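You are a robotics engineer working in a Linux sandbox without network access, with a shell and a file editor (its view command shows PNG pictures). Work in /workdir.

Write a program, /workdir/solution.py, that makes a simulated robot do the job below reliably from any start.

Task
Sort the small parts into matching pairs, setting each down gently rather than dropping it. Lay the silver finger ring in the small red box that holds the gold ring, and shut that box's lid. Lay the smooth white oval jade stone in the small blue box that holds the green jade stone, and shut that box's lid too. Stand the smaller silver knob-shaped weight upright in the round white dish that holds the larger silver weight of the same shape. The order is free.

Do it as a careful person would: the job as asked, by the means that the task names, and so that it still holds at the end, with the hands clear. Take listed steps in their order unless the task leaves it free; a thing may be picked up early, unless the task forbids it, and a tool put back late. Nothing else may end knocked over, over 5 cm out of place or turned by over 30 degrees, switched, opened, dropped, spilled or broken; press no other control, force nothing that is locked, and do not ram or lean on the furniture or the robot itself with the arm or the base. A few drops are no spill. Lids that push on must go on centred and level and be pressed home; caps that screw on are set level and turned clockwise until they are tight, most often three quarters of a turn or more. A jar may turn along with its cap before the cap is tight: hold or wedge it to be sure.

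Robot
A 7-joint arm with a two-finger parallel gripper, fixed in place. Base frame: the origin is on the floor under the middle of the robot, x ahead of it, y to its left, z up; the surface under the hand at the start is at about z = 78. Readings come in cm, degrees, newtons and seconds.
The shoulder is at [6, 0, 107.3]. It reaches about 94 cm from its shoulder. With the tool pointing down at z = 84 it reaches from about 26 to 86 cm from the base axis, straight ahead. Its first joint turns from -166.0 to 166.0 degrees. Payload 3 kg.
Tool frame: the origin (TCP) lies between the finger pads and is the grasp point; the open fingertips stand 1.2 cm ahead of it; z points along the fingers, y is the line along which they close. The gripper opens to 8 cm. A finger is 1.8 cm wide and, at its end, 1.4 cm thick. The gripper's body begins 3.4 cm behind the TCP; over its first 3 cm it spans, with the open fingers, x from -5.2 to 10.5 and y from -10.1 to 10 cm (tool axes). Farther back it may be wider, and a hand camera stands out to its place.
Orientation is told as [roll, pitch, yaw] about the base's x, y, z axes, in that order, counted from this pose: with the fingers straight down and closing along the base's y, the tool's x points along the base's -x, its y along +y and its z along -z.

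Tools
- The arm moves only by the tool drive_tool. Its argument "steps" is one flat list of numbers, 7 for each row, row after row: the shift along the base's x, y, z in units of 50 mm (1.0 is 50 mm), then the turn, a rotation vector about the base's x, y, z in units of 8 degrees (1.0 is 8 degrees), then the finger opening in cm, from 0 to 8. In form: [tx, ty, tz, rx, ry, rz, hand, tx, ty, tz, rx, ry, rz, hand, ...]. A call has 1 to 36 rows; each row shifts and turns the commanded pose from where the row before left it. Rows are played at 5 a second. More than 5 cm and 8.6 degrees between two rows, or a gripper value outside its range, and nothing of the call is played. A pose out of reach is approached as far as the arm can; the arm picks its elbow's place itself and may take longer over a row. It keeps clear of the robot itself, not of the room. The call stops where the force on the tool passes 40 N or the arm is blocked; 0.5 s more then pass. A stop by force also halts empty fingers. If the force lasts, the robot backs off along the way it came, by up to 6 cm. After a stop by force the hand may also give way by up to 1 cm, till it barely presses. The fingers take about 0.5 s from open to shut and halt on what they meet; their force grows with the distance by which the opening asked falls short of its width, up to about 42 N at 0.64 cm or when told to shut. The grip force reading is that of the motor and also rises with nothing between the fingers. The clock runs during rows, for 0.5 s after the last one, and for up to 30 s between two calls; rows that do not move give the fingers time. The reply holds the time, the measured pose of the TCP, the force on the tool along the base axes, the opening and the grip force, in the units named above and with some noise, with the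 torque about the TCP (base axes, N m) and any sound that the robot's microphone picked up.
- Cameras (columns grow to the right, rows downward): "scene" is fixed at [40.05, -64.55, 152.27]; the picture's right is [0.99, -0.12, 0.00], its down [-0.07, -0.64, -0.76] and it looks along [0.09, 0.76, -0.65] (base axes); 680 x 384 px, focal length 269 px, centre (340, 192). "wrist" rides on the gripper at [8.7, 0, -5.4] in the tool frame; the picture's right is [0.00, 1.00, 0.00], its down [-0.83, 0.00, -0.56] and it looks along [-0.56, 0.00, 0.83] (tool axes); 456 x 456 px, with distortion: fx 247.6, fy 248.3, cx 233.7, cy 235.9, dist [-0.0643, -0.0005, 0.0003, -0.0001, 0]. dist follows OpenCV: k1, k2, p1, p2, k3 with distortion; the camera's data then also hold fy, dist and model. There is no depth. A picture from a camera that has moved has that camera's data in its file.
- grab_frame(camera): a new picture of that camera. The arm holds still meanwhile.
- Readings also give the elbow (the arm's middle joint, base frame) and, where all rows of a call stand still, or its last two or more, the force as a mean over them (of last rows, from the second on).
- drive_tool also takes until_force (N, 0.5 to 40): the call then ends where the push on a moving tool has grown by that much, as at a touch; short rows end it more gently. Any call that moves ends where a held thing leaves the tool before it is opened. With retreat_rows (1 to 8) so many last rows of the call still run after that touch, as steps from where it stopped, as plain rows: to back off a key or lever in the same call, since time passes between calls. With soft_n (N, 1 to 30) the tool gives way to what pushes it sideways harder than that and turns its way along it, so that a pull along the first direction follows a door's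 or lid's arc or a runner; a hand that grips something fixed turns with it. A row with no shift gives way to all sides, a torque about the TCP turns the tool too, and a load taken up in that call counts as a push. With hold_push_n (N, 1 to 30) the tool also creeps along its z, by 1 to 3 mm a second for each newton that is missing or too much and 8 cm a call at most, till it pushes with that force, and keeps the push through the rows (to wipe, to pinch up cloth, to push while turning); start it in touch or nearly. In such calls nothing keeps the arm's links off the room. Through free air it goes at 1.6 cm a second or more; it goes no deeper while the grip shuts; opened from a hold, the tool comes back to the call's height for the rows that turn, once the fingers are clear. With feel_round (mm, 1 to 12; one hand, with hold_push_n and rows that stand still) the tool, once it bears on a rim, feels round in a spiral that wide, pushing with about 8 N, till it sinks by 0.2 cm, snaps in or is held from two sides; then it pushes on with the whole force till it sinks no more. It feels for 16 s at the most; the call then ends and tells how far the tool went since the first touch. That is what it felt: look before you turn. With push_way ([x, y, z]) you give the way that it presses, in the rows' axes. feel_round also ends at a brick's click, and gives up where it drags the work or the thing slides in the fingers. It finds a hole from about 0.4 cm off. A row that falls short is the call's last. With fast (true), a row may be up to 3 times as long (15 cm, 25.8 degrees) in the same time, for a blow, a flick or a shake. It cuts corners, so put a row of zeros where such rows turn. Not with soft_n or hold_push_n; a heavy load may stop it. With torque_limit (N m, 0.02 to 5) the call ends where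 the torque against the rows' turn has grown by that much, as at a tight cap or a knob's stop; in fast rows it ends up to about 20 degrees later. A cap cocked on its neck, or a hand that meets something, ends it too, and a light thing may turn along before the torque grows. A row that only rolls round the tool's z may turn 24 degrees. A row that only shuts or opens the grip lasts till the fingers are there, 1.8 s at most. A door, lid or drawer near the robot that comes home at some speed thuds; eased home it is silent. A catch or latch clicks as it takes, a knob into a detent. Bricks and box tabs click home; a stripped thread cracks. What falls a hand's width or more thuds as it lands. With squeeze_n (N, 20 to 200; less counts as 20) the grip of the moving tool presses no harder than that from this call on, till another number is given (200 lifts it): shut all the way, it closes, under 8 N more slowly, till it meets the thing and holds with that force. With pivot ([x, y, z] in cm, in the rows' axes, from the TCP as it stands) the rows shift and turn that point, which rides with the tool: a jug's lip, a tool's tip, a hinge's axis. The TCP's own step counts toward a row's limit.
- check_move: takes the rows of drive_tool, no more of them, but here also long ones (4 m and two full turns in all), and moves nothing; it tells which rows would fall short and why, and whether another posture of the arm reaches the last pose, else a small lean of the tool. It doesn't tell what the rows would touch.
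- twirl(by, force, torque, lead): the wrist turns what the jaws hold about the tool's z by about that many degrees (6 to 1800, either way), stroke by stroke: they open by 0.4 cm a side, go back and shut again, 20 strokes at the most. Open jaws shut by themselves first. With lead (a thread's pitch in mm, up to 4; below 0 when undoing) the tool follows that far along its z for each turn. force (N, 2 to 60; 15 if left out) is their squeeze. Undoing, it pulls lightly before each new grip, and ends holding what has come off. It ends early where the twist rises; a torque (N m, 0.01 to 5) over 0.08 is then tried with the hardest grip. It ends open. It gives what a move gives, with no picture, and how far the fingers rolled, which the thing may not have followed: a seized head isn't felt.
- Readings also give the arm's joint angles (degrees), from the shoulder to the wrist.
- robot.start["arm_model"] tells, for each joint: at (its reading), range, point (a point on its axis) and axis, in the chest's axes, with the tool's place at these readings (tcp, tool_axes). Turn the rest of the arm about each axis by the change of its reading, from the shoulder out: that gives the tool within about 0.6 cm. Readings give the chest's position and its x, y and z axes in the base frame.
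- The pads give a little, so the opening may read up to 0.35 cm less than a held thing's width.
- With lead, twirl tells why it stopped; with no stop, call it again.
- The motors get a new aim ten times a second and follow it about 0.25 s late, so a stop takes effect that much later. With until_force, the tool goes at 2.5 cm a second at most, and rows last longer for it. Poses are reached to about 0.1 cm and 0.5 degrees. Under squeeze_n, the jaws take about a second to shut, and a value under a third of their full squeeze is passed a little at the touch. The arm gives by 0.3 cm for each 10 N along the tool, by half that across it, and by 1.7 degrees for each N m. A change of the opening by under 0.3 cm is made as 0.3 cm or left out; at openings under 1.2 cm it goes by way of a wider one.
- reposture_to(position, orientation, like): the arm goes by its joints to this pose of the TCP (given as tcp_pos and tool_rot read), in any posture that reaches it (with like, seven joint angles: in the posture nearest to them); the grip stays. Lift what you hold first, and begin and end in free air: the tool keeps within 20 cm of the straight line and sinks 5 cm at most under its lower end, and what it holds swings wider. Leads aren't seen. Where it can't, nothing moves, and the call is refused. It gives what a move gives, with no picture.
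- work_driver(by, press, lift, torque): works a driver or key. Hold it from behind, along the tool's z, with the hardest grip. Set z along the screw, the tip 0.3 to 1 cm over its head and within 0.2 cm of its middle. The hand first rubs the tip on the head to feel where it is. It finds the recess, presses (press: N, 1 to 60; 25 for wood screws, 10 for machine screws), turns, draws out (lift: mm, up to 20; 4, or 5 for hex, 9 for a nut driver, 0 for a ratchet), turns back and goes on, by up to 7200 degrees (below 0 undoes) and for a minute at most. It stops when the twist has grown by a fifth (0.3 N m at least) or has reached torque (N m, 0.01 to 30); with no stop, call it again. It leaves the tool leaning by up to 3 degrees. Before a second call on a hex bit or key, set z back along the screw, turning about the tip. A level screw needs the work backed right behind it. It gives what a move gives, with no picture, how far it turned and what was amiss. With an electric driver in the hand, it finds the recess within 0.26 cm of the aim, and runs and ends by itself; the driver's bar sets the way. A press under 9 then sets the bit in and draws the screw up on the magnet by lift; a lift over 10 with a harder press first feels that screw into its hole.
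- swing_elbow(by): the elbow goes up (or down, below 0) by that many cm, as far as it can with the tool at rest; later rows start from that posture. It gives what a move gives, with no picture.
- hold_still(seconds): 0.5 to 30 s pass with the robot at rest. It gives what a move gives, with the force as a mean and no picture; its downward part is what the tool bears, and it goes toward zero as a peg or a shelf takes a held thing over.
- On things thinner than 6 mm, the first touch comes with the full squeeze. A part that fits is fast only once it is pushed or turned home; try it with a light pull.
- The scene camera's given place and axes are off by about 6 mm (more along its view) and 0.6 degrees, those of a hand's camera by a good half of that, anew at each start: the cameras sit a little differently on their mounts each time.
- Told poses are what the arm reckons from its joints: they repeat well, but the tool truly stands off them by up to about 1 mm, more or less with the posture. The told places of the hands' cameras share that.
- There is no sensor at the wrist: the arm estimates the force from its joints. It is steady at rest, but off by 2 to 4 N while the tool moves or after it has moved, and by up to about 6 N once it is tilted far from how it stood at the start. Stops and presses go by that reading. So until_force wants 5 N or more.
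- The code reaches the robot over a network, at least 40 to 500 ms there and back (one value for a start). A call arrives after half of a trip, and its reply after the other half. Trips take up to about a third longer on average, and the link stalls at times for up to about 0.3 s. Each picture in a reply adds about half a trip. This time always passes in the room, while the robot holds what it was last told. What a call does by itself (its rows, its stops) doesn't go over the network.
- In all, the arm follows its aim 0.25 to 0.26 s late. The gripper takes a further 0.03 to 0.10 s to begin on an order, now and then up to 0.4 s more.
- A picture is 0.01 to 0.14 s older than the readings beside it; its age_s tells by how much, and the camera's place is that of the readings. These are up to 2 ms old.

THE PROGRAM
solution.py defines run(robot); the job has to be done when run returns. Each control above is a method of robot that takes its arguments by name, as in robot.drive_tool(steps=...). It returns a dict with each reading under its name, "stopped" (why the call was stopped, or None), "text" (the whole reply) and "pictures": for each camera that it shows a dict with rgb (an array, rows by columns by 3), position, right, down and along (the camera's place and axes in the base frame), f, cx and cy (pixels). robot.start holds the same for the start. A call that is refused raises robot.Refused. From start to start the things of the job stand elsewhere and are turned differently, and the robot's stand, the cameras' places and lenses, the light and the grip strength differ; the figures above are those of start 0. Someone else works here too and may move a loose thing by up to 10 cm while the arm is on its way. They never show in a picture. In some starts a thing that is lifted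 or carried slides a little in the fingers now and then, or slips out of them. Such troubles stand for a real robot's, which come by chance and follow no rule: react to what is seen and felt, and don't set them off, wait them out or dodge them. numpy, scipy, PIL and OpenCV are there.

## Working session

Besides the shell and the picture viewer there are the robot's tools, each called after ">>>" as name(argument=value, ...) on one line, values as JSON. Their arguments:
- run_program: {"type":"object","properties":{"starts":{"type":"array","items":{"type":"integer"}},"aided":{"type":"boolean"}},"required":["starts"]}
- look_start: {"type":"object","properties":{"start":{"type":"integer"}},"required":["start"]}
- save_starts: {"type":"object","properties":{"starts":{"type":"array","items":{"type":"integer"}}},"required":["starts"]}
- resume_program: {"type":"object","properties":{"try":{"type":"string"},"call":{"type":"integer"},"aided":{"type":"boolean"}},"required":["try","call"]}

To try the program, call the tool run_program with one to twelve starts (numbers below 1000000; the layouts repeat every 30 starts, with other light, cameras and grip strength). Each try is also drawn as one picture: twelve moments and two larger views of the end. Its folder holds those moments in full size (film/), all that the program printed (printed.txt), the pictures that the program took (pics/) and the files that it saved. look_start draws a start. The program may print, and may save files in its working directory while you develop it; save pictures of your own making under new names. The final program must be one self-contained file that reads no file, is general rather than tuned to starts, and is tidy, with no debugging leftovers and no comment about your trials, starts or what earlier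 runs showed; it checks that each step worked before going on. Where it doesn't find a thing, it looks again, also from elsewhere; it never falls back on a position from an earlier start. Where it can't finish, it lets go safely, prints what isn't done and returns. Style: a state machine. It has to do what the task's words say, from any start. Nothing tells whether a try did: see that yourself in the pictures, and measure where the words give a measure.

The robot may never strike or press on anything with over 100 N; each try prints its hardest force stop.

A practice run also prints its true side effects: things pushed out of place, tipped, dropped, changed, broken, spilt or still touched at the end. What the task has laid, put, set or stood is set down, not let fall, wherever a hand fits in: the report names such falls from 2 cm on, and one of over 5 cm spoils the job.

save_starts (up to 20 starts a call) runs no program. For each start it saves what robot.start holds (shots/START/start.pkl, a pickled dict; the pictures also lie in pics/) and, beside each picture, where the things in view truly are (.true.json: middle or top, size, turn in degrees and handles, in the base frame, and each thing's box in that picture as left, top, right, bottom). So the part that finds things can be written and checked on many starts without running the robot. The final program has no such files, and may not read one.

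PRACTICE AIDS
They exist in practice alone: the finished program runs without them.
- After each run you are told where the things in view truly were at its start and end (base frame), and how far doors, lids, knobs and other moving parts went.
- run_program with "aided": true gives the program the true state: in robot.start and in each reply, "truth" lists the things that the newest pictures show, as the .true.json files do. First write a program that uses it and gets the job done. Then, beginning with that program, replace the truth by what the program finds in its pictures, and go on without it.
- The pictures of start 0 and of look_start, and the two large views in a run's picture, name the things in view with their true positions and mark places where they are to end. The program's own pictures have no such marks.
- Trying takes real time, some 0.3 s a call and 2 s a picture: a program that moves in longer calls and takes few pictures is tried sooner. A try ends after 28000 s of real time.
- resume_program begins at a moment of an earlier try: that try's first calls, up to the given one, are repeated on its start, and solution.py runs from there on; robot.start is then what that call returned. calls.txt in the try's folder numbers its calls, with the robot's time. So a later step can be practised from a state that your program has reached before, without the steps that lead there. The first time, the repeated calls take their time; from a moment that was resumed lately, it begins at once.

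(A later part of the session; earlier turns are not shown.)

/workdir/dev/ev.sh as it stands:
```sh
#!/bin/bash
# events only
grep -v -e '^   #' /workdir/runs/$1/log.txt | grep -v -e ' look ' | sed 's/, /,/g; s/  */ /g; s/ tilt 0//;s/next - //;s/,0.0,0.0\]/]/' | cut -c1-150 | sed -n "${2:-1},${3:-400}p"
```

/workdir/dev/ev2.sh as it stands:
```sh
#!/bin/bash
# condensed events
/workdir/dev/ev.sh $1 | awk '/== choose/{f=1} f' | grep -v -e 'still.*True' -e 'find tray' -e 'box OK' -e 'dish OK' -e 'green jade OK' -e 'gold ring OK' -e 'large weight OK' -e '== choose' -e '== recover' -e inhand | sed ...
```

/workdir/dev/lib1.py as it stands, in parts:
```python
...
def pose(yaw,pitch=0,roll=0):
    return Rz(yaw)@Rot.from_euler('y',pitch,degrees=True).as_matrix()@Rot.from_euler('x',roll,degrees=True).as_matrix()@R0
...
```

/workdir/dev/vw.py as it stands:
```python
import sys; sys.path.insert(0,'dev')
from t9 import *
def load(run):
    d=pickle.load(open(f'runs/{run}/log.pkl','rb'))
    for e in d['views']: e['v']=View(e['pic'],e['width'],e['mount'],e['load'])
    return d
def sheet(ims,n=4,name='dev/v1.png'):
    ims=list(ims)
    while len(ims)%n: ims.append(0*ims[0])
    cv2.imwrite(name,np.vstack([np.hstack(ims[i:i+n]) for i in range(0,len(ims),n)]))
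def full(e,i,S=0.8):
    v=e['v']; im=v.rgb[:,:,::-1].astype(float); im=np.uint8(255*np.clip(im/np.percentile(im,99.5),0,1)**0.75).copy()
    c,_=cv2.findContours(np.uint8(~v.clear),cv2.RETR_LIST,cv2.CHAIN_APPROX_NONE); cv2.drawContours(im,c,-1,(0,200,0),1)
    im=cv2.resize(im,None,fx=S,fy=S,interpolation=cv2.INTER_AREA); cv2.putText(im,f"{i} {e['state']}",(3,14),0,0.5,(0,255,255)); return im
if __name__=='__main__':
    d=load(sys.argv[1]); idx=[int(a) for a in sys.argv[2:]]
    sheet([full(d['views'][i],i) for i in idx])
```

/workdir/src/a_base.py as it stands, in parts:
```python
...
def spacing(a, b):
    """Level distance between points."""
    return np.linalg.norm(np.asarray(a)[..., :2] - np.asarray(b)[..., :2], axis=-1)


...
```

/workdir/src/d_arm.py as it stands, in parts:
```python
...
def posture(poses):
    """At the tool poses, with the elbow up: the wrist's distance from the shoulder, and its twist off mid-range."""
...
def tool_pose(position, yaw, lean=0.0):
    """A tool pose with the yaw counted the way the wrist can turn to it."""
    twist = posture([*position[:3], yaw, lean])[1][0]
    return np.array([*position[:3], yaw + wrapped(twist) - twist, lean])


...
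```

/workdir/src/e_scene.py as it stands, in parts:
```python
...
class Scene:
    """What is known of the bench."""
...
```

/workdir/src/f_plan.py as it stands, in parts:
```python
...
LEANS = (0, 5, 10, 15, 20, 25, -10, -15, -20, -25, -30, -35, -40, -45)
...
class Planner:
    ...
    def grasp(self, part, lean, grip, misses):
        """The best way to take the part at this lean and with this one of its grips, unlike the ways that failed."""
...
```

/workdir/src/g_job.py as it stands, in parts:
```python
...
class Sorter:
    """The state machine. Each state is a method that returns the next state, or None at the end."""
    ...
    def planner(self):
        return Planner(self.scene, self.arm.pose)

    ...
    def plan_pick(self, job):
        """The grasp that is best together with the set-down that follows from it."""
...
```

```bash
cd /workdir && dev/ev2.sh 027_start62 1 110
```

```text
== pick white jade
 plan 11.7 [25.64,70.96,79.82,121.56,10.0] 2.6
 find white jade OK 1.11 [25.5,71.21,78.4,-39.38] err [0.1,-0.09,0.0,-7.38]
 plan 10.88 [25.69,70.95,79.75,125.62,5.0] 2.5
== place white jade
 plan 8.97 [42.16,47.45,80.71,82.5,5.0] 0.0
 DROPPED at [34.47,58.4,92.95,102.69,4.99]
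!! SETBACK place test drop
 find white jade OK 0.85 [34.77,60.72,78.2,-10.31] next 0.21 err [-0.03,-0.08,0.6,0.69]
 find white jade OK 1.21 [34.8,60.74,78.0,-10.31] err [-0.0,-0.06,0.4,0.69]
== pick silver ring
 plan 14.84 [12.47,36.57,79.42,166.88,10.0] 4.0
 find silver ring OK 0.52 [12.28,36.64,78.0,-104.06] err [-0.07,0.09,0.0,-1.06]
 plan 13.75 [12.45,36.59,79.42,165.94,10.0] 4.0
== place silver ring
 plan 13.24 [29.82,56.76,80.67,224.06,5.0] 0.0
 DROPPED at [24.84,51.01,93.02,207.58,6.24]
!! SETBACK place test drop
 find silver ring NO 0.12 [10.37,55.46,78.2,-147.19] next 0.03 err [0.32,-0.34,0.4,175.81]
 find silver ring NO 0.12 [10.37,55.46,78.2,-147.19] next 0.04 err [0.32,-0.34,0.4,175.81]
== verify silver ring
 find silver ring NO 0.09 [30.19,55.55,78.4,160.31] err [20.14,-0.25,0.6,123.31]
 find silver ring NO 0.09 [30.23,55.56,78.4,161.25] err [20.18,-0.24,0.6,124.25]
 find silver ring NO 0.06 [30.2,55.5,78.4,157.5] err [20.15,-0.3,0.6,120.5]
 find silver ring NO 0.07 [36.3,65.42,78.2,144.38] next 0.07 err [26.25,9.62,0.4,107.38]
 find silver ring NO 0.07 [30.66,70.82,78.2,-148.12] next 0.06 err [20.61,15.02,0.4,174.88]
!! SETBACK verify the silver ring is not in the red box
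== pick small weight
 plan 4.41 [26.95,42.71,80.5,80.0,5.0] 3.6
 find small weight OK 0.42 [26.97,43.05,78.0,0.0] err [-0.03,0.05]
 plan 3.43 [26.92,42.75,80.5,80.0,5.0] 3.6
== place small weight
 plan 0.91 [61.22,49.01,81.17,7.5,5.0] 0.0
 DROPPED at [43.76,48.97,93.0,7.49,5.08]
!! SETBACK place test drop
 lying [41.1,51.3,79.3] -96.0 90
 find small weight NO 0.03 [49.23,61.94,78.2,0.0] next 0.01 err [8.13,10.64,0.2,0.0]
 lying [41.1,51.3,79.3] -96.0 90
 find small weight NO 0.03 [49.23,61.94,78.2,0.0] next 0.01 err [8.13,10.64,0.2,0.0]
 lying [41.1,51.3,79.3] -96.0 90
 find small weight NO 0.04 [49.23,62.0,78.2,0.0] next 0.03 err [8.13,10.7,0.2,0.0]
== verify small weight
 lying [41.1,51.3,79.3] -96.0 90
 find small weight NO 0.09 tilt 90 [58.25,48.17,78.4,17.81] next 0.07 err [17.15,-3.13,0.4,17.81]
 lying [41.1,51.3,79.3] -96.0 90
 find small weight NO 0.09 tilt 90 [57.92,49.33,78.4,-182.81] next 0.06 err [16.82,-1.97,0.4,177.19]
 lying [41.1,51.3,79.3] -96.0 90
 find large weight NO 0.16 [58.38,49.03,78.4,0.0] err [-0.12,0.03]
 lying [41.1,51.3,79.3] -96.0 90
 find small weight NO 0.03 [57.11,62.66,78.2,0.0] next 0.03 err [16.01,11.36,0.2,0.0]
 lying [41.1,51.3,79.3] -96.0 90
 find small weight NO 0.05 [56.79,62.27,78.2,0.0] next 0.05 err [15.69,10.97,0.2,0.0]
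 lying [41.1,51.3,79.3] -96.0 90
 find small weight NO 0.04 [57.56,62.24,78.2,0.0] next 0.03 err [16.46,10.94,0.2,0.0]
!! SETBACK verify the small weight is not in the white dish
== pick white jade
 plan inf None 0.0
!! SETBACK pick there is no room for the hand at the white jade
== pick white jade
 plan inf None 0.0
!! SETBACK pick there is no room for the hand at the white jade
== pick white jade
 plan inf None 0.0
!! SETBACK pick there is no room for the hand at the white jade
== pick white jade
 plan inf None 0.0
!! SETBACK pick there is no room for the hand at the white jade
== pick white jade
 plan inf None 0.0
!! SETBACK pick there is no room for the hand at the white jade
== pick white jade
 plan inf None 0.0
!! SETBACK pick there is no room for the hand at the white jade
== pick white jade
 plan inf None 0.0
!! SETBACK pick there is no room for the hand at the white jade
== seek silver ring
 lying [41.1,51.3,79.3] -96.0 90
 find silver ring NO 0.1 [40.82,72.35,78.2,82.5] next 0.09 err [30.77,16.55,0.4,45.5]
 lying [41.1,51.3,79.3] -96.0 90
 find silver ring NO 0.05 [56.48,73.03,78.2,-183.75] next 0.05 err [46.43,17.23,0.4,139.25]
 lying [41.1,51.3,79.3] -96.0 90
 find small weight NO 0.03 [75.24,36.05,78.2,0.0] next 0.02 err [34.14,-15.25,0.2,0.0]
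 lying [41.1,51.3,79.3] -96.0 90
 find small weight NO 0.02 [74.23,36.09,78.2,0.0] next 0.02 err [33.13,-15.21,0.2,0.0]
 lying [41.1,51.3,79.3] -96.0 90
 find small weight NO 0.02 [58.24,65.65,78.2,0.0] next 0.02 err [17.14,14.35,0.2,0.0]
 lying [41.1,51.3,79.3] -96.0 90
 find small weight NO 0.08 [50.44,64.91,78.2,0.0] next 0.05 err [9.34,13.61,0.2,0.0]
!! SETBACK seek the silver ring is not to be seen
== seek small weight
 lying [41.1,51.3,79.3] -96.0 90
 find silver ring NO 0.05 [56.46,72.91,78.2,145.31] next 0.05 err [46.41,17.11,0.4,108.31]
 lying [41.1,51.3,79.3] -96.0 90
 find small weight NO 0.03 [59.69,35.79,78.2,0.0] next 0.02 err [18.59,-15.51,0.2,0.0]
 lying [41.1,51.3,79.3] -96.0 90
 find small weight NO 0.04 [59.65,35.76,78.2,0.0] next 0.03 err [18.55,-15.54,0.2,0.0]
 lying [41.1,51.3,79.3] -96.0 90
 find small weight NO 0.02 [58.29,65.61,78.2,0.0] next 0.02 err [17.19,14.31,0.2,0.0]
 lying [41.1,51.3,79.3] -96.0 90
 find small weight NO 0.09 [50.44,65.01,78.2,0.0] next 0.06 err [9.34,13.71,0.2,0.0]
!! SETBACK seek the small weight is not to be seen
== seek silver ring
 lying [41.1,51.3,79.3] -96.0 90
 find silver ring NO 0.09 [43.96,72.09,78.2,-45.0] next 0.08 err [33.91,16.29,0.4,-82.0]
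 lying [41.1,51.3,79.3] -96.0 90
 find silver ring NO 0.11 [31.82,66.06,78.2,-65.62] next 0.06 err [21.77,10.26,0.4,-102.62]
 lying [41.1,51.3,79.3] -96.0 90
 find silver ring OK 0.58 [10.37,55.45,78.2,-143.44] next 0.03 err [0.32,-0.35,0.4,179.56]
 find silver ring OK 0.75 [10.36,55.48,78.0,-142.5] err [0.31,-0.32,0.2,-179.5]
```

```bash
cd /workdir && dev/ev2.sh 027_start66 1 70; echo; echo ======; dev/ev2.sh 027_start67 1 100
```

```text
== pick silver ring
 plan 10.17 [23.35,43.26,79.42,105.87,10.0] 4.0
 find silver ring OK 0.65 [23.33,43.48,78.0,30.0] err [0.06,0.07,0.0,-3.0]
 plan 9.97 [23.34,43.39,79.35,96.0,5.0] 4.0
== place silver ring
 plan 7.23 [20.7,50.51,80.72,19.69,5.0] 0.0
 DROPPED at [22.04,47.0,93.02,96.01,5.08]
!! SETBACK place test drop
 find silver ring NO 0.02 [23.27,61.74,78.2,123.75] next 0.02 err [-3.37,21.9,0.4,-154.25]
 find silver ring OK 0.44 [26.2,39.81,78.2,101.25] next 0.02 err [-0.44,-0.02,0.4,-176.75]
 find silver ring OK 0.58 [26.26,39.75,78.0,98.44] err [-0.39,-0.09,0.2,-179.56]
== pick white jade
 plan 10.87 [30.61,71.13,79.68,123.12,0.0] 2.7
 find white jade OK 0.62 [30.59,71.34,78.4,-34.69] err [0.19,0.04,0.0,-2.69]
 plan 9.96 [30.75,71.07,79.75,120.31,5.0] 2.7
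== place white jade
 plan 6.74 [47.13,47.41,80.81,90.0,5.0] 0.0
 DROPPED at [42.73,53.68,92.94,97.93,5.09]
!! SETBACK place test drop
 find white jade NO 0.07 [42.9,64.23,78.2,-32.81] next 0.05 err [15.1,19.63,0.2,22.19]
 find white jade NO 0.22 [47.59,66.01,78.2,5.62] next 0.13 err [19.79,21.41,0.2,60.62]
 find white jade NO 0.23 [47.6,66.01,78.2,5.62] next 0.14 err [19.8,21.41,0.2,60.62]
== verify white jade
 find white jade NO 0.08 [46.02,49.03,78.4,2.81] err [18.22,4.43,0.4,57.81]
 find white jade NO 0.08 [46.03,49.04,78.4,2.81] err [18.23,4.44,0.4,57.81]
 find white jade NO 0.08 [45.95,49.04,78.4,-2.81] err [18.15,4.44,0.4,52.19]
 find white jade NO 0.06 [41.24,49.39,78.2,47.81] next 0.06 err [13.44,4.79,0.2,-77.19]
 find white jade NO 0.1 [45.39,35.24,78.2,-24.38] next 0.1 err [17.59,-9.36,0.2,30.62]
 find white jade NO 0.13 [42.7,64.06,78.2,23.44] next 0.12 err [14.9,19.46,0.2,78.44]
!! SETBACK verify the white jade is not in the blue box
== pick silver ring
 plan 8.82 [26.19,39.7,79.35,32.44,5.0] 4.0
 find silver ring OK 0.66 [26.38,39.87,78.0,97.5] err [-0.26,0.03,0.2,179.5]
 plan 8.52 [26.31,39.83,79.35,31.5,5.0] 4.0
== place silver ring
 plan 6.97 [20.91,50.24,80.72,21.56,5.0] 0.0
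== verify silver ring
 find silver ring OK 0.33 [20.7,49.94,78.4,-240.0] err [-0.25,-0.2,0.3,-161.0]
== shut silver ring
 plan 0.0 [30.26,54.0,87.9,21.56,0.0] 0.0
== pick small weight
 plan 3.89 [60.63,60.8,80.57,0.0,10.0] 3.6
 find small weight OK 0.32 [60.95,60.69,78.0,0.0] err [0.05,-0.11]
 plan 3.63 [60.58,60.69,80.57,0.0,10.0] 3.6
== place small weight
 plan 1.34 [65.98,49.19,81.18,0.0,10.0] 0.0
 DROPPED at [62.93,55.76,93.04,0.12,10.08]
!! SETBACK place test drop
 lying [65.1,62.1,78.9] -5.0 90
 find small weight NO 0.08 [69.73,64.79,78.2,0.0] next 0.04 err [4.63,2.69,0.6,0.0]
 lying [65.1,62.1,78.9] -5.0 90
 find small weight OK 0.13 tilt 90 [65.18,62.03,78.2,84.38] next 0.09 err [0.08,-0.07,0.6,84.38]
 find small weight OK 0.13 tilt 90 [65.01,62.81,78.0,84.38] err [-0.09,0.71,0.4,84.38]
== pick small weight
 plan inf None 0.0
!! SETBACK pick there is no room for the hand at the small weight
== pick small weight
 plan inf None 0.0
!! SETBACK pick there is no room for the hand at the small weight
== pick small weight
 plan inf None 0.0
!! SETBACK pick there is no room for the hand at the small weight
== pick small weight
 plan inf None 0.0
!! SETBACK pick there is no room for the hand at the small weight
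== pick small weight
 plan inf None 0.0
!! SETBACK pick there is no room for the hand at the small weight
== pick small weight
 plan inf None 0.0

======
== pick silver ring
 plan 8.01 [17.74,49.93,79.42,184.69,10.0] 4.0
 find silver ring OK 0.5 [17.54,49.87,78.0,97.5] err [-0.01,-0.11,0.0,2.5]
 plan 8.02 [17.72,49.9,79.42,187.5,10.0] 4.0
== place silver ring
 plan 7.54 [14.16,60.78,80.79,98.44,10.0] 0.0
 DROPPED at [16.91,52.44,93.03,167.13,10.16]
!! SETBACK place test drop
 find silver ring OK 0.43 [16.63,52.43,78.2,74.06] next 0.02 err [0.07,-0.13,0.2,-0.94]
 find silver ring OK 0.65 [16.63,52.46,78.0,75.0] err [0.08,-0.1]
== pick silver ring
 plan 8.09 [16.55,52.48,79.35,-15.0,5.0] 4.0
 find silver ring OK 0.72 [16.7,52.44,78.0,74.06] err [0.14,-0.13,0.0,-0.94]
 plan 8.05 [16.7,52.44,79.28,-23.94,0.0] 4.0
== place silver ring
 plan 6.94 [14.15,60.58,80.63,98.44,5.0] 0.0
== verify silver ring
 find silver ring OK 0.33 [14.35,60.54,78.4,-162.19] err [-0.04,-0.03,0.1,-1.19]
== shut silver ring
 plan 0.02 [12.58,71.02,87.9,113.44,0.0] 0.0
== pick small weight
 plan 1.17 [55.8,43.71,80.43,100.0,0.0] 3.6
 find small weight OK 0.35 [55.79,43.81,78.0,0.0] err [-0.01,0.01]
 plan 1.17 [55.79,43.81,80.43,100.0,0.0] 3.6
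 still small weight False 0.02 [0.18,0.53]
 plan 1.17 [55.79,43.81,80.43,100.0,0.0] 3.6
 find small weight NO 0.02 [55.78,44.98,78.0,0.0] err [1.28,-4.32]
 find small weight OK 0.29 [54.47,49.26,78.2,0.0] next 0.04 err [-0.03,-0.04,0.2,0.0]
 find small weight OK 0.42 [54.42,49.28,78.0,0.0] err [-0.08,-0.02]
 plan 2.82 [54.42,49.28,80.43,230.0,0.0] 3.6
 find small weight NO 0.19 [54.35,49.2,78.0,0.0] err [-0.15,-0.1]
 find small weight OK 0.22 [54.43,49.24,78.2,0.0] next 0.03 err [-0.07,-0.06,0.2,0.0]
 find small weight OK 0.32 [54.45,49.34,78.0,0.0] err [-0.05,0.04]
 plan 2.55 [54.43,49.3,80.5,70.0,5.0] 2.9
 find small weight OK 0.37 [54.47,49.33,78.0,0.0] err [-0.03,0.03]
 plan 2.49 [54.45,49.28,80.5,70.0,5.0] 3.6
== place small weight
 plan 0.93 [61.25,53.4,81.13,157.5,5.0] 0.0
 DROPPED at [60.17,54.95,92.98,123.65,4.84]
!! SETBACK place test drop
 find small weight NO 0.01 [51.91,57.21,78.2,0.0] next 0.01 err [-9.89,1.41,-0.2,0.0]
 find small weight NO 0.07 [64.54,69.26,78.2,0.0] next 0.05 err [2.74,13.46,-0.2,0.0]
 find small weight NO 0.06 [64.54,69.18,78.2,0.0] next 0.05 err [2.74,13.38,-0.2,0.0]
== verify small weight
 find small weight NO 0.16 tilt 90 [62.15,56.06,78.4,20.62] next 0.1 err [0.35,0.26,0.0,20.62]
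 find large weight NO 0.16 [61.31,55.71,78.4,0.0] err [3.91,2.11]
 find large weight NO 0.13 [61.78,56.02,78.4,0.0] err [4.38,2.42]
 find small weight NO 0.02 [45.56,58.16,78.2,0.0] next 0.02 err [-16.24,2.36,-0.2,0.0]
 find small weight NO 0.05 [56.86,67.13,78.2,0.0] next 0.04 err [-4.94,11.33,-0.2,0.0]
 find small weight NO 0.06 [61.64,69.14,78.2,0.0] next 0.05 err [-0.16,13.34,-0.2,0.0]
!! SETBACK verify the small weight is not in the white dish
== pick white jade
 plan 13.76 [25.73,76.06,79.75,118.12,5.0] 3.0
 find white jade OK 1.19 [25.42,76.26,78.4,-30.94] err [0.02,-0.04,0.0,1.06]
 plan 12.95 [25.71,76.05,79.75,119.06,5.0] 3.0
== place white jade
 plan 6.85 [42.07,52.41,80.86,90.0,5.0] 0.0
 DROPPED at [37.68,58.66,92.98,97.97,4.93]
!! SETBACK place test drop
 find white jade OK 0.44 [33.9,51.58,78.2,89.06] next 0.09 err [0.0,-0.02,0.5,-1.94]
 find white jade OK 0.6 [33.85,51.52,78.0,89.06] err [-0.05,-0.08,0.3,-1.94]
== pick white jade
 plan 8.87 [33.84,51.42,79.42,89.06,10.0] 3.7
 find white jade OK 0.79 [34.01,51.83,78.0,94.69] err [0.11,0.23,0.3,3.69]
 plan 8.08 [34.01,51.73,79.42,94.69,10.0] 3.7
== place white jade
 plan 7.27 [42.17,52.43,80.78,89.06,10.0] 0.0
== verify white jade
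 find white jade OK 0.57 [42.68,52.91,78.4,25.31] err [0.08,-0.09,0.4,-1.69]
== shut white jade
 plan 0.07 [42.11,62.8,87.9,104.06,0.0] 0.0
== seek small weight
 find small weight NO 0.09 [58.25,74.58,78.2,0.0] next 0.07 err [-3.55,18.78,-0.2,0.0]
 find small weight NO 0.14 [49.8,69.45,78.2,0.0] next 0.1 err [-12.0,13.65,-0.2,0.0]
 find small weight NO 0.01 [39.48,49.64,78.2,0.0] next 0.01 err [-22.32,-6.16,-0.2,0.0]
!! SETBACK seek the small weight is not to be seen
== seek small weight
 find large weight NO 0.18 [57.41,53.47,78.4,0.0] err [0.01,-0.13]
 find small weight NO 0.06 [58.16,70.6,78.2,0.0] next 0.03 err [-3.64,14.8,-0.2,0.0]
 find small weight NO 0.12 [50.02,69.43,78.2,0.0] next 0.05 err [-11.78,13.63,-0.2,0.0]
 find small weight NO 0.14 [49.69,69.52,78.2,0.0] next 0.07 err [-12.11,13.72,-0.2,0.0]
!! SETBACK seek the small weight is not to be seen
== seek small weight
 find small weight NO 0.12 [49.87,69.38,78.2,0.0] next 0.06 err [-11.93,13.58,-0.2,0.0]
 find small weight OK 0.15 tilt 90 [59.25,70.43,78.2,-88.12] next 0.12 err [-2.55,14.63,-0.2,-88.12]
 find small weight OK 0.23 tilt 90 [59.4,70.48,78.0,-87.19] err [-2.4,14.68,-0.4,-87.19]
== pick small weight
 plan inf None 0.0
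!! SETBACK pick there is no room for the hand at the small weight
== pick small weight
 plan inf None 0.0
!! SETBACK pick there is no room for the hand at the small weight
== pick small weight
 plan inf None 0.0
!! SETBACK pick there is no room for the hand at the small weight
== pick small weight
 plan inf None 0.0
!! SETBACK pick there is no room for the hand at the small weight
== finish small weight
```

```bash
cd /workdir && grep -l "slipped" runs/*/log.txt runs/*/printed.txt 2>/dev/null; cat dev/lg.sh; grep -n -B12 -A6 "SETBACK" runs/025_start44/log.txt | cut -c1-220 | head -60
```

```text
runs/025_start44/log.txt
runs/027_start61/log.txt
runs/025_start44/printed.txt
runs/027_start61/printed.txt
#!/bin/bash
# compact view of a log: lg.sh run [from] [to]; hides plain moves
grep -v -e ' look ' /workdir/runs/$1/log.txt | awk '!/^   #/ || /call [0-9]+ [0-9]+ \[/ || /\[.[a-z]+[: ]/ || /stop/' | sed 's/, /,/g; s/  */ /g; s/ q3.*q7 [-0-9.]*//; s/: the force on the tool changed by as muc.*asked\?//; s/ tilt 0//;s/next - //;s/,0.0,0.0\]/]/' | cut -c1-190 | sed -n "${2:-1},${3:-400}p"
236-   #167 look 39
237-  find small weight OK 0.42 tilt 0 [57.13, -46.09, 78.0, 0.0] next - err [-0.07, -0.09, 0.0, 0.0]
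238-  plan 0.86 [57.12, -46.04, 80.5, -80.0, 5.0] 3.6
239-   #168 t477 call 1  [57.06, -46.09, 93.02] [0.2, -5.1, -80.2] F [0.0, 0.5, 1.4] w 7.99 0.1 q3 -13.8 q7 35.5  
240-   #169 t479 call 2  [57.05, -46.08, 93.01] [0.2, -5.1, -80.2] F [0.2, -2.3, 1.7] w 3.56 0.1 q3 -13.8 q7 35.5  
241-   #170 t483 call 16 8 [57.12, -46.05, 85.54] [0.2, -5.1, -79.7] F [0.6, 0.3, 1.2] w 3.56 0.0 q3 -12.6 q7 34.3  
242-   #171 look 40
243-  still small weight True 0.4 [0.02, -0.07]
244-   #172 t487 call 17 6 [57.12, -46.06, 80.55] [0.2, -5.1, -80.2] F [-0.8, -2.0, 2.9] w 3.56 0.1 q3 -11.8 q7 34.4  
245-   #173 t488 call 2  [57.12, -46.06, 80.55] [0.1, -5.1, -80.1] F [-0.9, -2.1, 2.9] w 1.68 20.5 q3 -11.8 q7 34.4  
246-   #174 t490 call 3  [57.13, -46.06, 82.54] [0.1, -5.1, -80.1] F [0.6, -0.1, 0.6] w 0.0 15.6 q3 -12.3 q7 34.5 stopped in row 3: the held thing left the tool; the commande 
247-   #175 t492 call 6  [57.16, -46.06, 92.99] [0.1, -5.1, -80.1] F [2.8, -0.4, 1.0] w 0.0 15.9 q3 -14.5 q7 35.3  
248:!! SETBACK pick the small weight has slipped out
249-== recover small weight cpu 234
250-   #176 t493 call 1  [57.16, -46.08, 92.97] [0.1, -5.1, -80.1] F [2.8, -0.5, 1.1] w 0.0 16.5 q3 -14.5 q7 35.3  
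251-   #177 t494 call 1  [57.16, -46.08, 92.97] [0.1, -5.1, -80.1] F [2.7, -0.4, 1.2] w 0.0 15.8 q3 -14.5 q7 35.3  
252-   #178 t496 call 2  [57.16, -46.08, 92.97] [0.2, -5.1, -80.1] F [2.8, -0.5, 1.2] w 7.99 0.1 q3 -14.5 q7 35.3  
253-   #179 t497 call 2  [58.55, -51.49, 93.02] [0.1, -0.1, -75.1] F [0.0, 0.8, 0.8] w 7.99 0.1 q3 -11.9 q7 26.1  
254-   #180 look 41
```

```bash
cd /workdir && grep -n "== pick white jade" runs/027_start61/log.txt; awk '/== pick white jade/{n++} n==2' runs/027_start61/log.txt | head -50 | sed 's/ q3.*q7 [-0-9.]*//' | cut -c1-170 | grep -v ' look ' | tail -32
```

```text
150:== pick white jade cpu 155
272:== pick white jade cpu 197
  still white jade True 0.54 [-0.07, -0.06]
   #184 t466 call 4  [29.39, 66.75, 81.33] [-0.4, 15.0, -171.2] F [-0.4, 0.3, -0.8] w 3.7 0.1  
   #185 t470 call 18 6 [29.31, 66.76, 79.78] [-0.4, 15.0, -171.2] F [0.0, 0.3, 0.2] w 3.7 0.0 stopped in row 14: the force on the tool changed by as much  
   #186 t470 call 1  [29.38, 66.71, 79.81] [0.4, 15.1, -170.5] F [-0.9, 0.9, 0.4] w 3.7 0.1  
   #187 t476 call 2  [29.39, 66.7, 79.83] [0.5, 15.0, -170.4] F [-0.7, 0.9, -0.5] w 2.15 18.2  
   #188 t477 call 3  [29.41, 66.65, 81.79] [0.6, 15.0, -170.4] F [0.1, 0.2, -2.3] w 2.15 18.0  
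   #189 t479 call 6  [29.4, 66.66, 92.92] [0.6, 15.0, -170.4] F [-0.2, -0.1, -3.2] w 2.15 17.7  
== place white jade cpu 205
  plan 7.32 [37.19, 52.46, 80.69, 89.06, 5.0] 0.0
   #190 t484 call 8  [33.32, 59.62, 93.0] [0.6, 4.9, 139.3] F [-0.3, 0.0, -2.1] w 2.1 16.7  
   #191 t486 call 8  [37.21, 52.46, 92.98] [0.4, -5.1, 89.2] F [0.3, 0.2, -2.7] w 2.09 16.4  
  inhand [-0.08, 0.4, 0.45] tilt 149
  lying [45.4, 54.0, 78.9] -63.0 90
  find blue box OK 0.27 tilt 105 [37.05, 53.89, 78.0, -0.94] next - err [0.05, -0.11, 0.0, -0.94]
  find green jade OK 0.91 tilt 0 [36.03, 53.8, 78.4, 6.56] next - err [0.03, -0.2, 0.0, 6.56]
  plan 8.27 [37.04, 52.25, 80.64, 89.06, 5.0] 0.0
   #193 t488 call 1  [37.1, 52.25, 93.02] [0.4, -5.1, 89.3] F [1.2, -0.3, -1.7] w 2.1 17.3  
   #194 t491 call 15 8 [37.07, 52.29, 85.6] [0.4, -5.0, 88.9] F [0.7, -1.0, -2.0] w 2.07 16.2  
  inhand [-0.17, 0.35, 0.49] tilt 147
  lying [45.4, 54.0, 78.9] -63.0 90
  still blue box False 0.02 [0.65, 0.29]
  plan 8.27 [37.04, 52.25, 80.64, 89.06, 5.0] 0.0
   #196 t494 call 3  [37.08, 52.24, 87.61] [0.4, -5.0, 88.9] F [-0.3, 0.1, -2.3] w 2.06 15.7  
   #197 t495 call 3  [37.11, 52.22, 93.05] [0.4, -5.0, 88.9] F [0.1, -0.3, -2.3] w 2.06 15.7  
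   #198 t496 call 1  [37.02, 52.24, 92.91] [0.4, -5.0, 89.0] F [-0.1, -0.7, -2.4] w 2.06 16.0  
  inhand [-0.09, 0.43, 0.52] tilt 145
  lying [45.4, 54.0, 78.9] -63.0 90
  find blue box OK 0.28 tilt 105 [37.05, 53.92, 78.0, 0.0] next - err [0.05, -0.08, 0.0, 0.0]
  find green jade OK 0.91 tilt 0 [36.03, 53.79, 78.4, 5.62] next - err [0.03, -0.21, 0.0, 5.62]
  plan 7.06 [37.21, 52.43, 80.71, 90.0, 5.0] 0.0
   #200 t498 call 1  [37.25, 52.48, 93.14] [0.3, -4.7, 90.0] F [1.3, -0.1, -0.1] w 0.0 13.3  
   #201 t502 call 15 8 [37.23, 52.46, 85.75] [0.3, -4.7, 90.0] F [1.6, -0.5, 0.3] w 0.0 13.0  
```

```bash
cd /workdir && grep -c "left the tool" runs/*/log.txt runs/*/printed.txt runs/*/calls.txt 2>/dev/null | grep -v ":0"; for f in $(grep -l "left the tool" runs/*/log.txt); do echo $f; grep -B3 "left the tool" $f | sed 's/ q3.*q7 [-0-9.]*//' | cut -c1-150; done; ls runs/025_start44
```

```text
runs/019_start21/log.txt:1
runs/019_start42/log.txt:2
runs/025_start34/log.txt:1
runs/025_start44/log.txt:1
runs/025_start60/log.txt:1
runs/019_start42/printed.txt:1
runs/019_start21/log.txt
   #114 t283 call 4  [30.58, 81.14, 81.82] [0.3, 29.9, -55.9] F [-0.8, 0.7, -1.5] w 2.7 0.0  
   #115 t287 call 18 6 [30.49, 81.16, 80.03] [0.3, 29.9, -55.9] F [-1.7, -1.4, 0.9] w 2.68 0.0 stopped in row 14: the force on the tool changed by as 
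   #116 t288 call 1  [30.53, 81.14, 80.1] [0.0, 30.4, -56.0] F [-0.1, -0.7, -2.5] w 2.7 0.0  
   #117 t290 call 2  [30.52, 81.13, 80.27] [-0.3, 30.3, -55.9] F [-0.1, -0.7, -0.9] w 0.0 5.7 stopped in row 1: the held thing left the tool; the comm
runs/019_start42/log.txt
== place silver ring cpu 168
  plan 16.11 [36.77, 40.76, 80.7, 260.62, 5.0] 0.0
   #126 t372 call 12  [54.47, 27.59, 92.97] [0.1, -4.8, 25.0] F [0.2, 0.7, 0.8] w 2.11 19.1  
   #127 t374 call 12  [51.68, 29.61, 92.98] [-0.1, -4.9, 62.2] F [1.2, -0.7, 0.9] w 0.0 19.7 stopped in row 6: the held thing left the tool; the comma
!! SETBACK place stopped in row 6: the held thing left the tool; the commanded pose is now the measured one
runs/025_start34/log.txt
   #144 t376 call 18 6 [25.44, 81.29, 79.83] [0.0, -14.7, 99.1] F [0.1, -0.5, 1.2] w 2.66 0.1 stopped in row 18: the force on the tool changed by as m
   #145 t376 call 1  [25.44, 81.3, 79.84] [-0.1, -14.7, 99.1] F [0.2, -0.5, 0.5] w 2.66 0.1  
== square_up white jade cpu 160
   #146 t377 call 2  [25.43, 81.3, 79.84] [-0.1, -14.7, 99.1] F [-0.4, 0.1, 0.0] w 1.68 28.8 stopped in row 2: the held thing left the tool; the comma
runs/025_start44/log.txt
  still small weight True 0.4 [0.02, -0.07]
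   #172 t487 call 17 6 [57.12, -46.06, 80.55] [0.2, -5.1, -80.2] F [-0.8, -2.0, 2.9] w 3.56 0.1  
   #173 t488 call 2  [57.12, -46.06, 80.55] [0.1, -5.1, -80.1] F [-0.9, -2.1, 2.9] w 1.68 20.5  
   #174 t490 call 3  [57.13, -46.06, 82.54] [0.1, -5.1, -80.1] F [0.6, -0.1, 0.6] w 0.0 15.6 stopped in row 3: the held thing left the tool; the comma
runs/025_start60/log.txt
   #128 t311 call 18 6 [30.52, 81.52, 80.11] [-0.2, 40.0, -61.1] F [-1.0, 1.6, 2.1] w 2.82 0.2 stopped in row 15: the force on the tool changed by as 
   #129 t312 call 1  [30.35, 81.55, 80.22] [-0.2, 40.0, -61.1] F [-0.1, 2.3, 0.9] w 2.82 0.0  
== square_up white jade cpu 121
   #130 t314 call 2  [30.4, 81.52, 80.23] [0.4, 40.1, -60.6] F [-0.6, 3.0, 1.4] w 1.72 0.1 stopped in row 2: the held thing left the tool; the command
calls.txt
film
film.png
log.pkl
log.txt
pics
printed.txt
solution.py
```

```bash
cd /workdir && cat dev/mod.py; sed -n 1,20p dev/t9.py; python - <<'E'
import sys; sys.path.insert(0,'dev')
from vw import *
for run,key in (('027_start62','jade'),('027_start66','weight')):
    d=load(run)
    print(run,len(d['views']),[ (i,e['state']) for i,e in enumerate(d['views']) if e['state']=='recover'])
d=load('027_start62'); d2=load('027_start66')
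r1=[i for i,e in enumerate(d['views']) if e['state']=='recover']; r2=[i for i,e in enumerate(d2['views']) if e['state']=='recover']
sheet([full(d['views'][i],i) for i in r1[:2]]+[full(d2['views'][i],i) for i in r2[-2:]])
E
```

```text
import glob,os,pickle,time
_src=''.join(open(f).read() for f in sorted(glob.glob('/workdir/src/[a-z]_*.py')))
exec(compile(_src,'solution','exec'))
def truth_pose(T):
    o={}
    for t in T:
        n=t['name']
        if 'centre' not in t: continue
        c=np.array(t['centre'],float); y=t.get('yaw',0); f=t.get('foot_top_z',[0])[0]
        if n=='ring': o['ring' if c[2]<78.6 else 'gold']=np.array([*(c+0.25*heading(y+90))[:2],f,y])
        if n=='jade stone': o['jade' if t['size'][0]>3.1 else 'green']=np.array([*c[:2],f,y])
        if n=='test weight': o['weight' if t['size'][2]<3.5 else 'big']=np.array([*c[:2],f,0])
        if n=='desiccant dish': o['dish']=np.array([*c[:2],f,0])
        if n=='stone box':
            for col in ('red','blue'):
                if any(l['name']==col+' box lid' and spacing(l['pivot'],c)<3.9 for l in T): o[col]=np.array([*c[:2],f,y])
    return o
import sys; sys.path.insert(0,'dev')
from mod import *
SH={'red':box_shape('red',105),'blue':box_shape('blue',105),'dish':dish_shape(),'ring':ring_shape('silver','sapphire'),'weight':weight_shape(1),'jade':jade_shape((3.2,1.9,1.1),'white',0.02),'green':jade_shape((3,2.2,1),'green',0.15),'gold':ring_shape('gold','green'),'big':weight_shape(1.24)}
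SH['green'].ground='blue'; SH['gold'].ground='red'; SH['big'].ground='any'
def overlay(v,shapes,c,w,N=400):
    uv=v.project(np.asarray(c,float)); h=max(np.linalg.norm(v.project(c+w*e)-uv) for e in np.eye(3)); S=N/2/h
    M=np.array([[S,0,N/2-S*uv[0]],[0,S,N/2-S*uv[1]]]); im=cv2.warpAffine(v.rgb[:,:,::-1],M,(N,N),flags=cv2.INTER_CUBIC)
    im=np.uint8(255*np.clip(im/max(np.percentile(im,99),1),0,1)**0.7)
    for sh,p in shapes:
        for so,*_ in sh.solids:
            hull=cv2.convexHull(v.project(placed(so,p)))[:,0]*S+M[:,2]
            cv2.polylines(im,[np.int32(hull*16)],True,(0,255,255),1,cv2.LINE_AA,4)
    return im
if __name__=='__main__':
  ims=[]
  for s,L in ((1,(('box',0,'blue',8),('box',1,'red',8),('box_low',0,'green',4),('box_low',1,'gold',3),('ring_low',0,'ring',2),('weight_low',0,'weight',2.7),('dish_low',0,'dish',6),('jade_low',0,'jade',2.5))),(17,(('front',4,'blue',8),('dish_low',0,'big',3.3),('dish_low',0,'weight',2.7),('top',1,'dish',6)))):
    log,T=pickle.load(open(f'runs/009_start{s}/log.pkl','rb')); tp=truth_pose(T); m=np.load(f'dev/mount009_{s}.npy')
    for nm,i,k,w in L:
        v=[View(p,8,m) for n,p,r in log if n==nm][i]; c=tp[k][:3]+SH[k].level*UP*0.7
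        if k in('red','blue'): c=placed([[0,3,4]],tp[k])[0]
027_start62 179 [(24, 'recover'), (25, 'recover'), (28, 'recover'), (29, 'recover'), (30, 'recover'), (31, 'recover'), (41, 'recover'), (42, 'recover'), (43, 'recover'), (44, 'recover')]
027_start66 70 [(25, 'recover'), (26, 'recover'), (27, 'recover'), (30, 'recover'), (31, 'recover'), (32, 'recover'), (33, 'recover'), (51, 'recover'), (52, 'recover'), (53, 'recover')]
```

View /workdir/dev/v1.png

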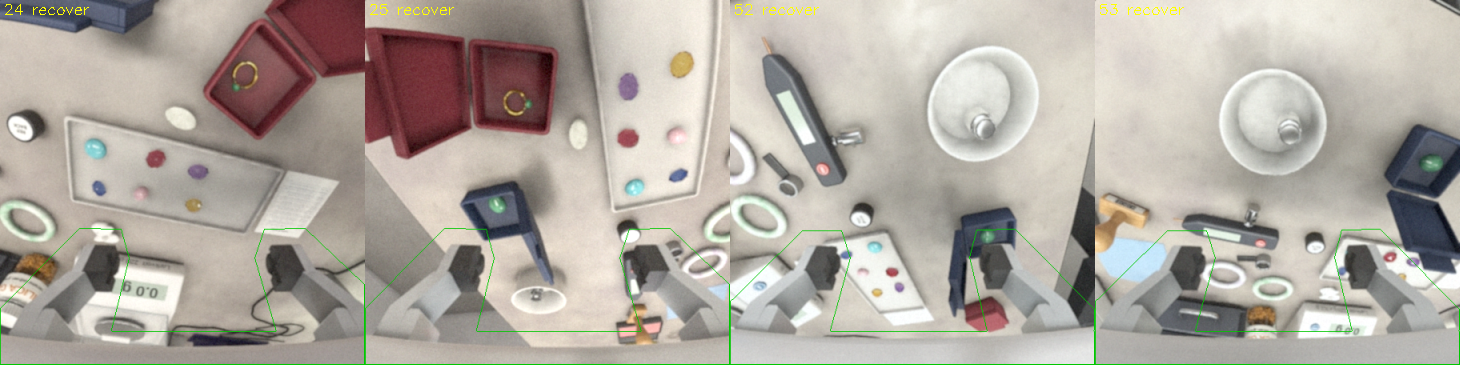

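```bash
cd /workdir && cat > dev/st.py <<'E'
"""rebuilds a Sorter from a log at a view: st.state(run, i)"""
import sys; sys.path.insert(0,'dev')
from vw import *
NAMES = {'red box': 'red', 'blue box': 'blue', 'white dish': 'dish', 'silver ring': 'ring', 'small weight': 'weight','white jade': 'jade', 'green jade': 'green', 'gold ring': 'gold', 'large weight': 'big', 'tray': 'tray'}
def state(d,i):
    e=d['views'][i]; S=Sorter.__new__(Sorter); S.scene=Scene(); S.job=None
    class A: pass
    S.arm=A(); S.arm.load=None; S.arm.pose=e['pose']
    for t in S.scene.things:
        p=e['truth'].get(NAMES[t.name]); t.pose=None if p is None else p.copy(); t.shape=t.shapes[0]
        if p is not None and t in S.scene.parts and p[2]<78.2: t.pose[2]=78
    S.scene.fixtures=d['fixtures'].astype(float); S.scene.edge=d['edge']; S.scene.bare=d['bare']
    return S
def show(p): return 'None' if p.pose is None else f"{p.cost:5.1f} {np.round(p.pose,1)} o{p.opening} tw{posture(p.pose)[1][0]+45:5.0f} r{posture(p.pose)[0][0]:.1f}"
E
python - <<'E'
import sys; sys.path.insert(0,'dev')
from st import *
d=load('027_start66'); S=state(d,53); j=S.scene.pairings[2]; j.part.shape=j.part.shapes[1]; j.part.pose=np.array([65.01,62.81,78,84.38])
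S.scene.pairings[1].holder.shape=S.scene.pairings[1].holder.shapes[1]
P=S.planner(); print(len(S.scene.bare), np.round(S.scene.bare[:,:2]).tolist()[:60])
F=S.scene.fixtures; print(F[spacing(F,j.part.pose)<6].round(1)[:10])
for l in LEANS: print(l,show(P.grasp(j.part,l,j.part.shape.grips[0],[])))
print(show(S.plan_pick(j)))
E
```

```text
83 [[-45.0, 62.0], [-45.0, 65.0], [-42.0, 62.0], [-36.0, 50.0], [-33.0, 44.0], [-33.0, 47.0], [-30.0, 44.0], [-30.0, 47.0], [-27.0, 44.0], [-27.0, 47.0], [-27.0, 50.0], [-24.0, 44.0], [-24.0, 47.0], [-24.0, 50.0], [-21.0, 44.0], [-21.0, 47.0], [-21.0, 50.0], [-18.0, 44.0], [-18.0, 47.0], [-15.0, 44.0], [-15.0, 47.0], [-12.0, 44.0], [-12.0, 47.0], [-9.0, 44.0], [-9.0, 47.0], [-6.0, 44.0], [-6.0, 47.0], [-3.0, 44.0], [-3.0, 47.0], [0.0, 44.0], [0.0, 47.0], [3.0, 44.0], [3.0, 47.0], [6.0, 44.0], [6.0, 47.0], [6.0, 50.0], [6.0, 53.0], [6.0, 56.0], [6.0, 59.0], [6.0, 62.0], [6.0, 65.0], [6.0, 68.0], [9.0, 44.0], [9.0, 47.0], [9.0, 50.0], [9.0, 53.0], [9.0, 56.0], [9.0, 59.0], [9.0, 62.0], [9.0, 65.0], [9.0, 68.0], [12.0, 44.0], [12.0, 47.0], [12.0, 50.0], [12.0, 53.0], [12.0, 56.0], [12.0, 59.0], [12.0, 62.0], [12.0, 65.0], [12.0, 68.0]]
[[62.  60.9 80. ]
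 [61.8 60.8 80.1]
 [61.1 60.9 80. ]
 [62.  60.9 80.2]
 [61.2 61.  80.2]
 [61.1 61.1 80.1]
 [61.8 60.6 80.6]
 [61.7 60.6 80.6]
 [61.6 60.7 80.5]
 [61.2 60.8 80.4]]
0 None
5 None
10 None
15 None
20 None
25 None
-10 None
-15 None
-20 None
-25 None
-30 None
-35 None
-40 None
-45 None
None
```

```bash
cd /workdir && python - <<'E'
import sys; sys.path.insert(0,'dev')
from st import *
d=load('027_start66'); S=state(d,53); j=S.scene.pairings[2]; j.part.shape=j.part.shapes[1]; j.part.pose=np.array([65.01,62.81,78,84.38])
S.scene.pairings[1].holder.shape=S.scene.pairings[1].holder.shapes[1]
F=S.scene.fixtures; n=F[spacing(F,[60.9,60.8])<3]-[60.9,60.8,78]; print(len(n),n.min(0),n.max(0),np.percentile(np.hypot(*n[:,:2].T),[50,90,99]))
S.scene.fixtures=F[spacing(F,[60.9,60.8])>2]
P=S.planner()
for l in LEANS: print(l,show(P.grasp(j.part,l,j.part.shape.grips[0],[])))
print(show(S.plan_pick(j)))
for yaw in (84,-6,174,-96):
  print(yaw,[round(posture(tool_pose([65,62.8,79.5],yaw,l))[0][0],1) for l in (-45,-25,0,15,25,40)])
# how far do stereo points of the weight scatter in other runs?
import glob
for f in sorted(glob.glob('runs/02[5-7]*/log.pkl')):
    d=pickle.load(open(f,'rb')); w=next(e['truth']['weight'] for e in d['views'] if 'weight' in e['truth']); F=d['fixtures']; n=F[spacing(F,w)<4]-w[:3]
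    print(f[5:16],len(n),*( [np.percentile(np.hypot(*n[:,:2].T),[50,90,100]).round(1),n[:,2].max().round(1)] if len(n) else []))
E
```

```text
121 [-0.62679901 -0.34155731  2.00340271] [1.40295563 0.80043335 3.28382874] [0.69822962 1.22111808 1.40955817]
0 None
5 None
10 None
15 None
20 None
25 None
-10 None
-15 None
-20 None
-25 None
-30 None
-35  13.8 [ 64.8  62.6  79.6 -95.6 -35. ] o3.5 tw -113 r70.5
-40 None
-45 None
 49.6 [ 64.8  62.6  79.6 -95.6 -35. ] o3.5 tw -113 r70.5
84 [np.float64(91.6), np.float64(85.3), np.float64(77.7), np.float64(74.0), np.float64(72.0), np.float64(70.3)]
-6 [np.float64(88.7), np.float64(83.6), np.float64(77.7), np.float64(74.9), np.float64(73.4), np.float64(72.0)]
174 [np.float64(71.7), np.float64(73.4), np.float64(77.7), np.float64(81.1), np.float64(83.6), np.float64(87.4)]
-96 [np.float64(70.0), np.float64(72.0), np.float64(77.7), np.float64(82.1), np.float64(85.3), np.float64(90.1)]
025_start34 587 [0.6 1.  1.3] 3.7
025_start41 0
025_start43 148 [0.6 1.  1.2] 3.3
025_start44 493 [0.6 1.1 1.4] 3.4
025_start50 13 [1.2 1.4 1.4] 3.3
025_start60 326 [0.6 0.9 1.1] 3.4
026_start61 0
026_start62 42 [1.  1.1 1.1] 2.8
026_start65 190 [0.6 1.  1.3] 3.3
026_start66 119 [0.7 1.3 1.6] 3.2
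027_start61 1 [0.6 0.6 0.6] 2.1
027_start62 85 [0.9 1.1 1.3] 2.9
027_start66 121 [0.7 1.2 1.5] 3.3
027_start67 41 [0.8 1.  1. ] 3.0
```

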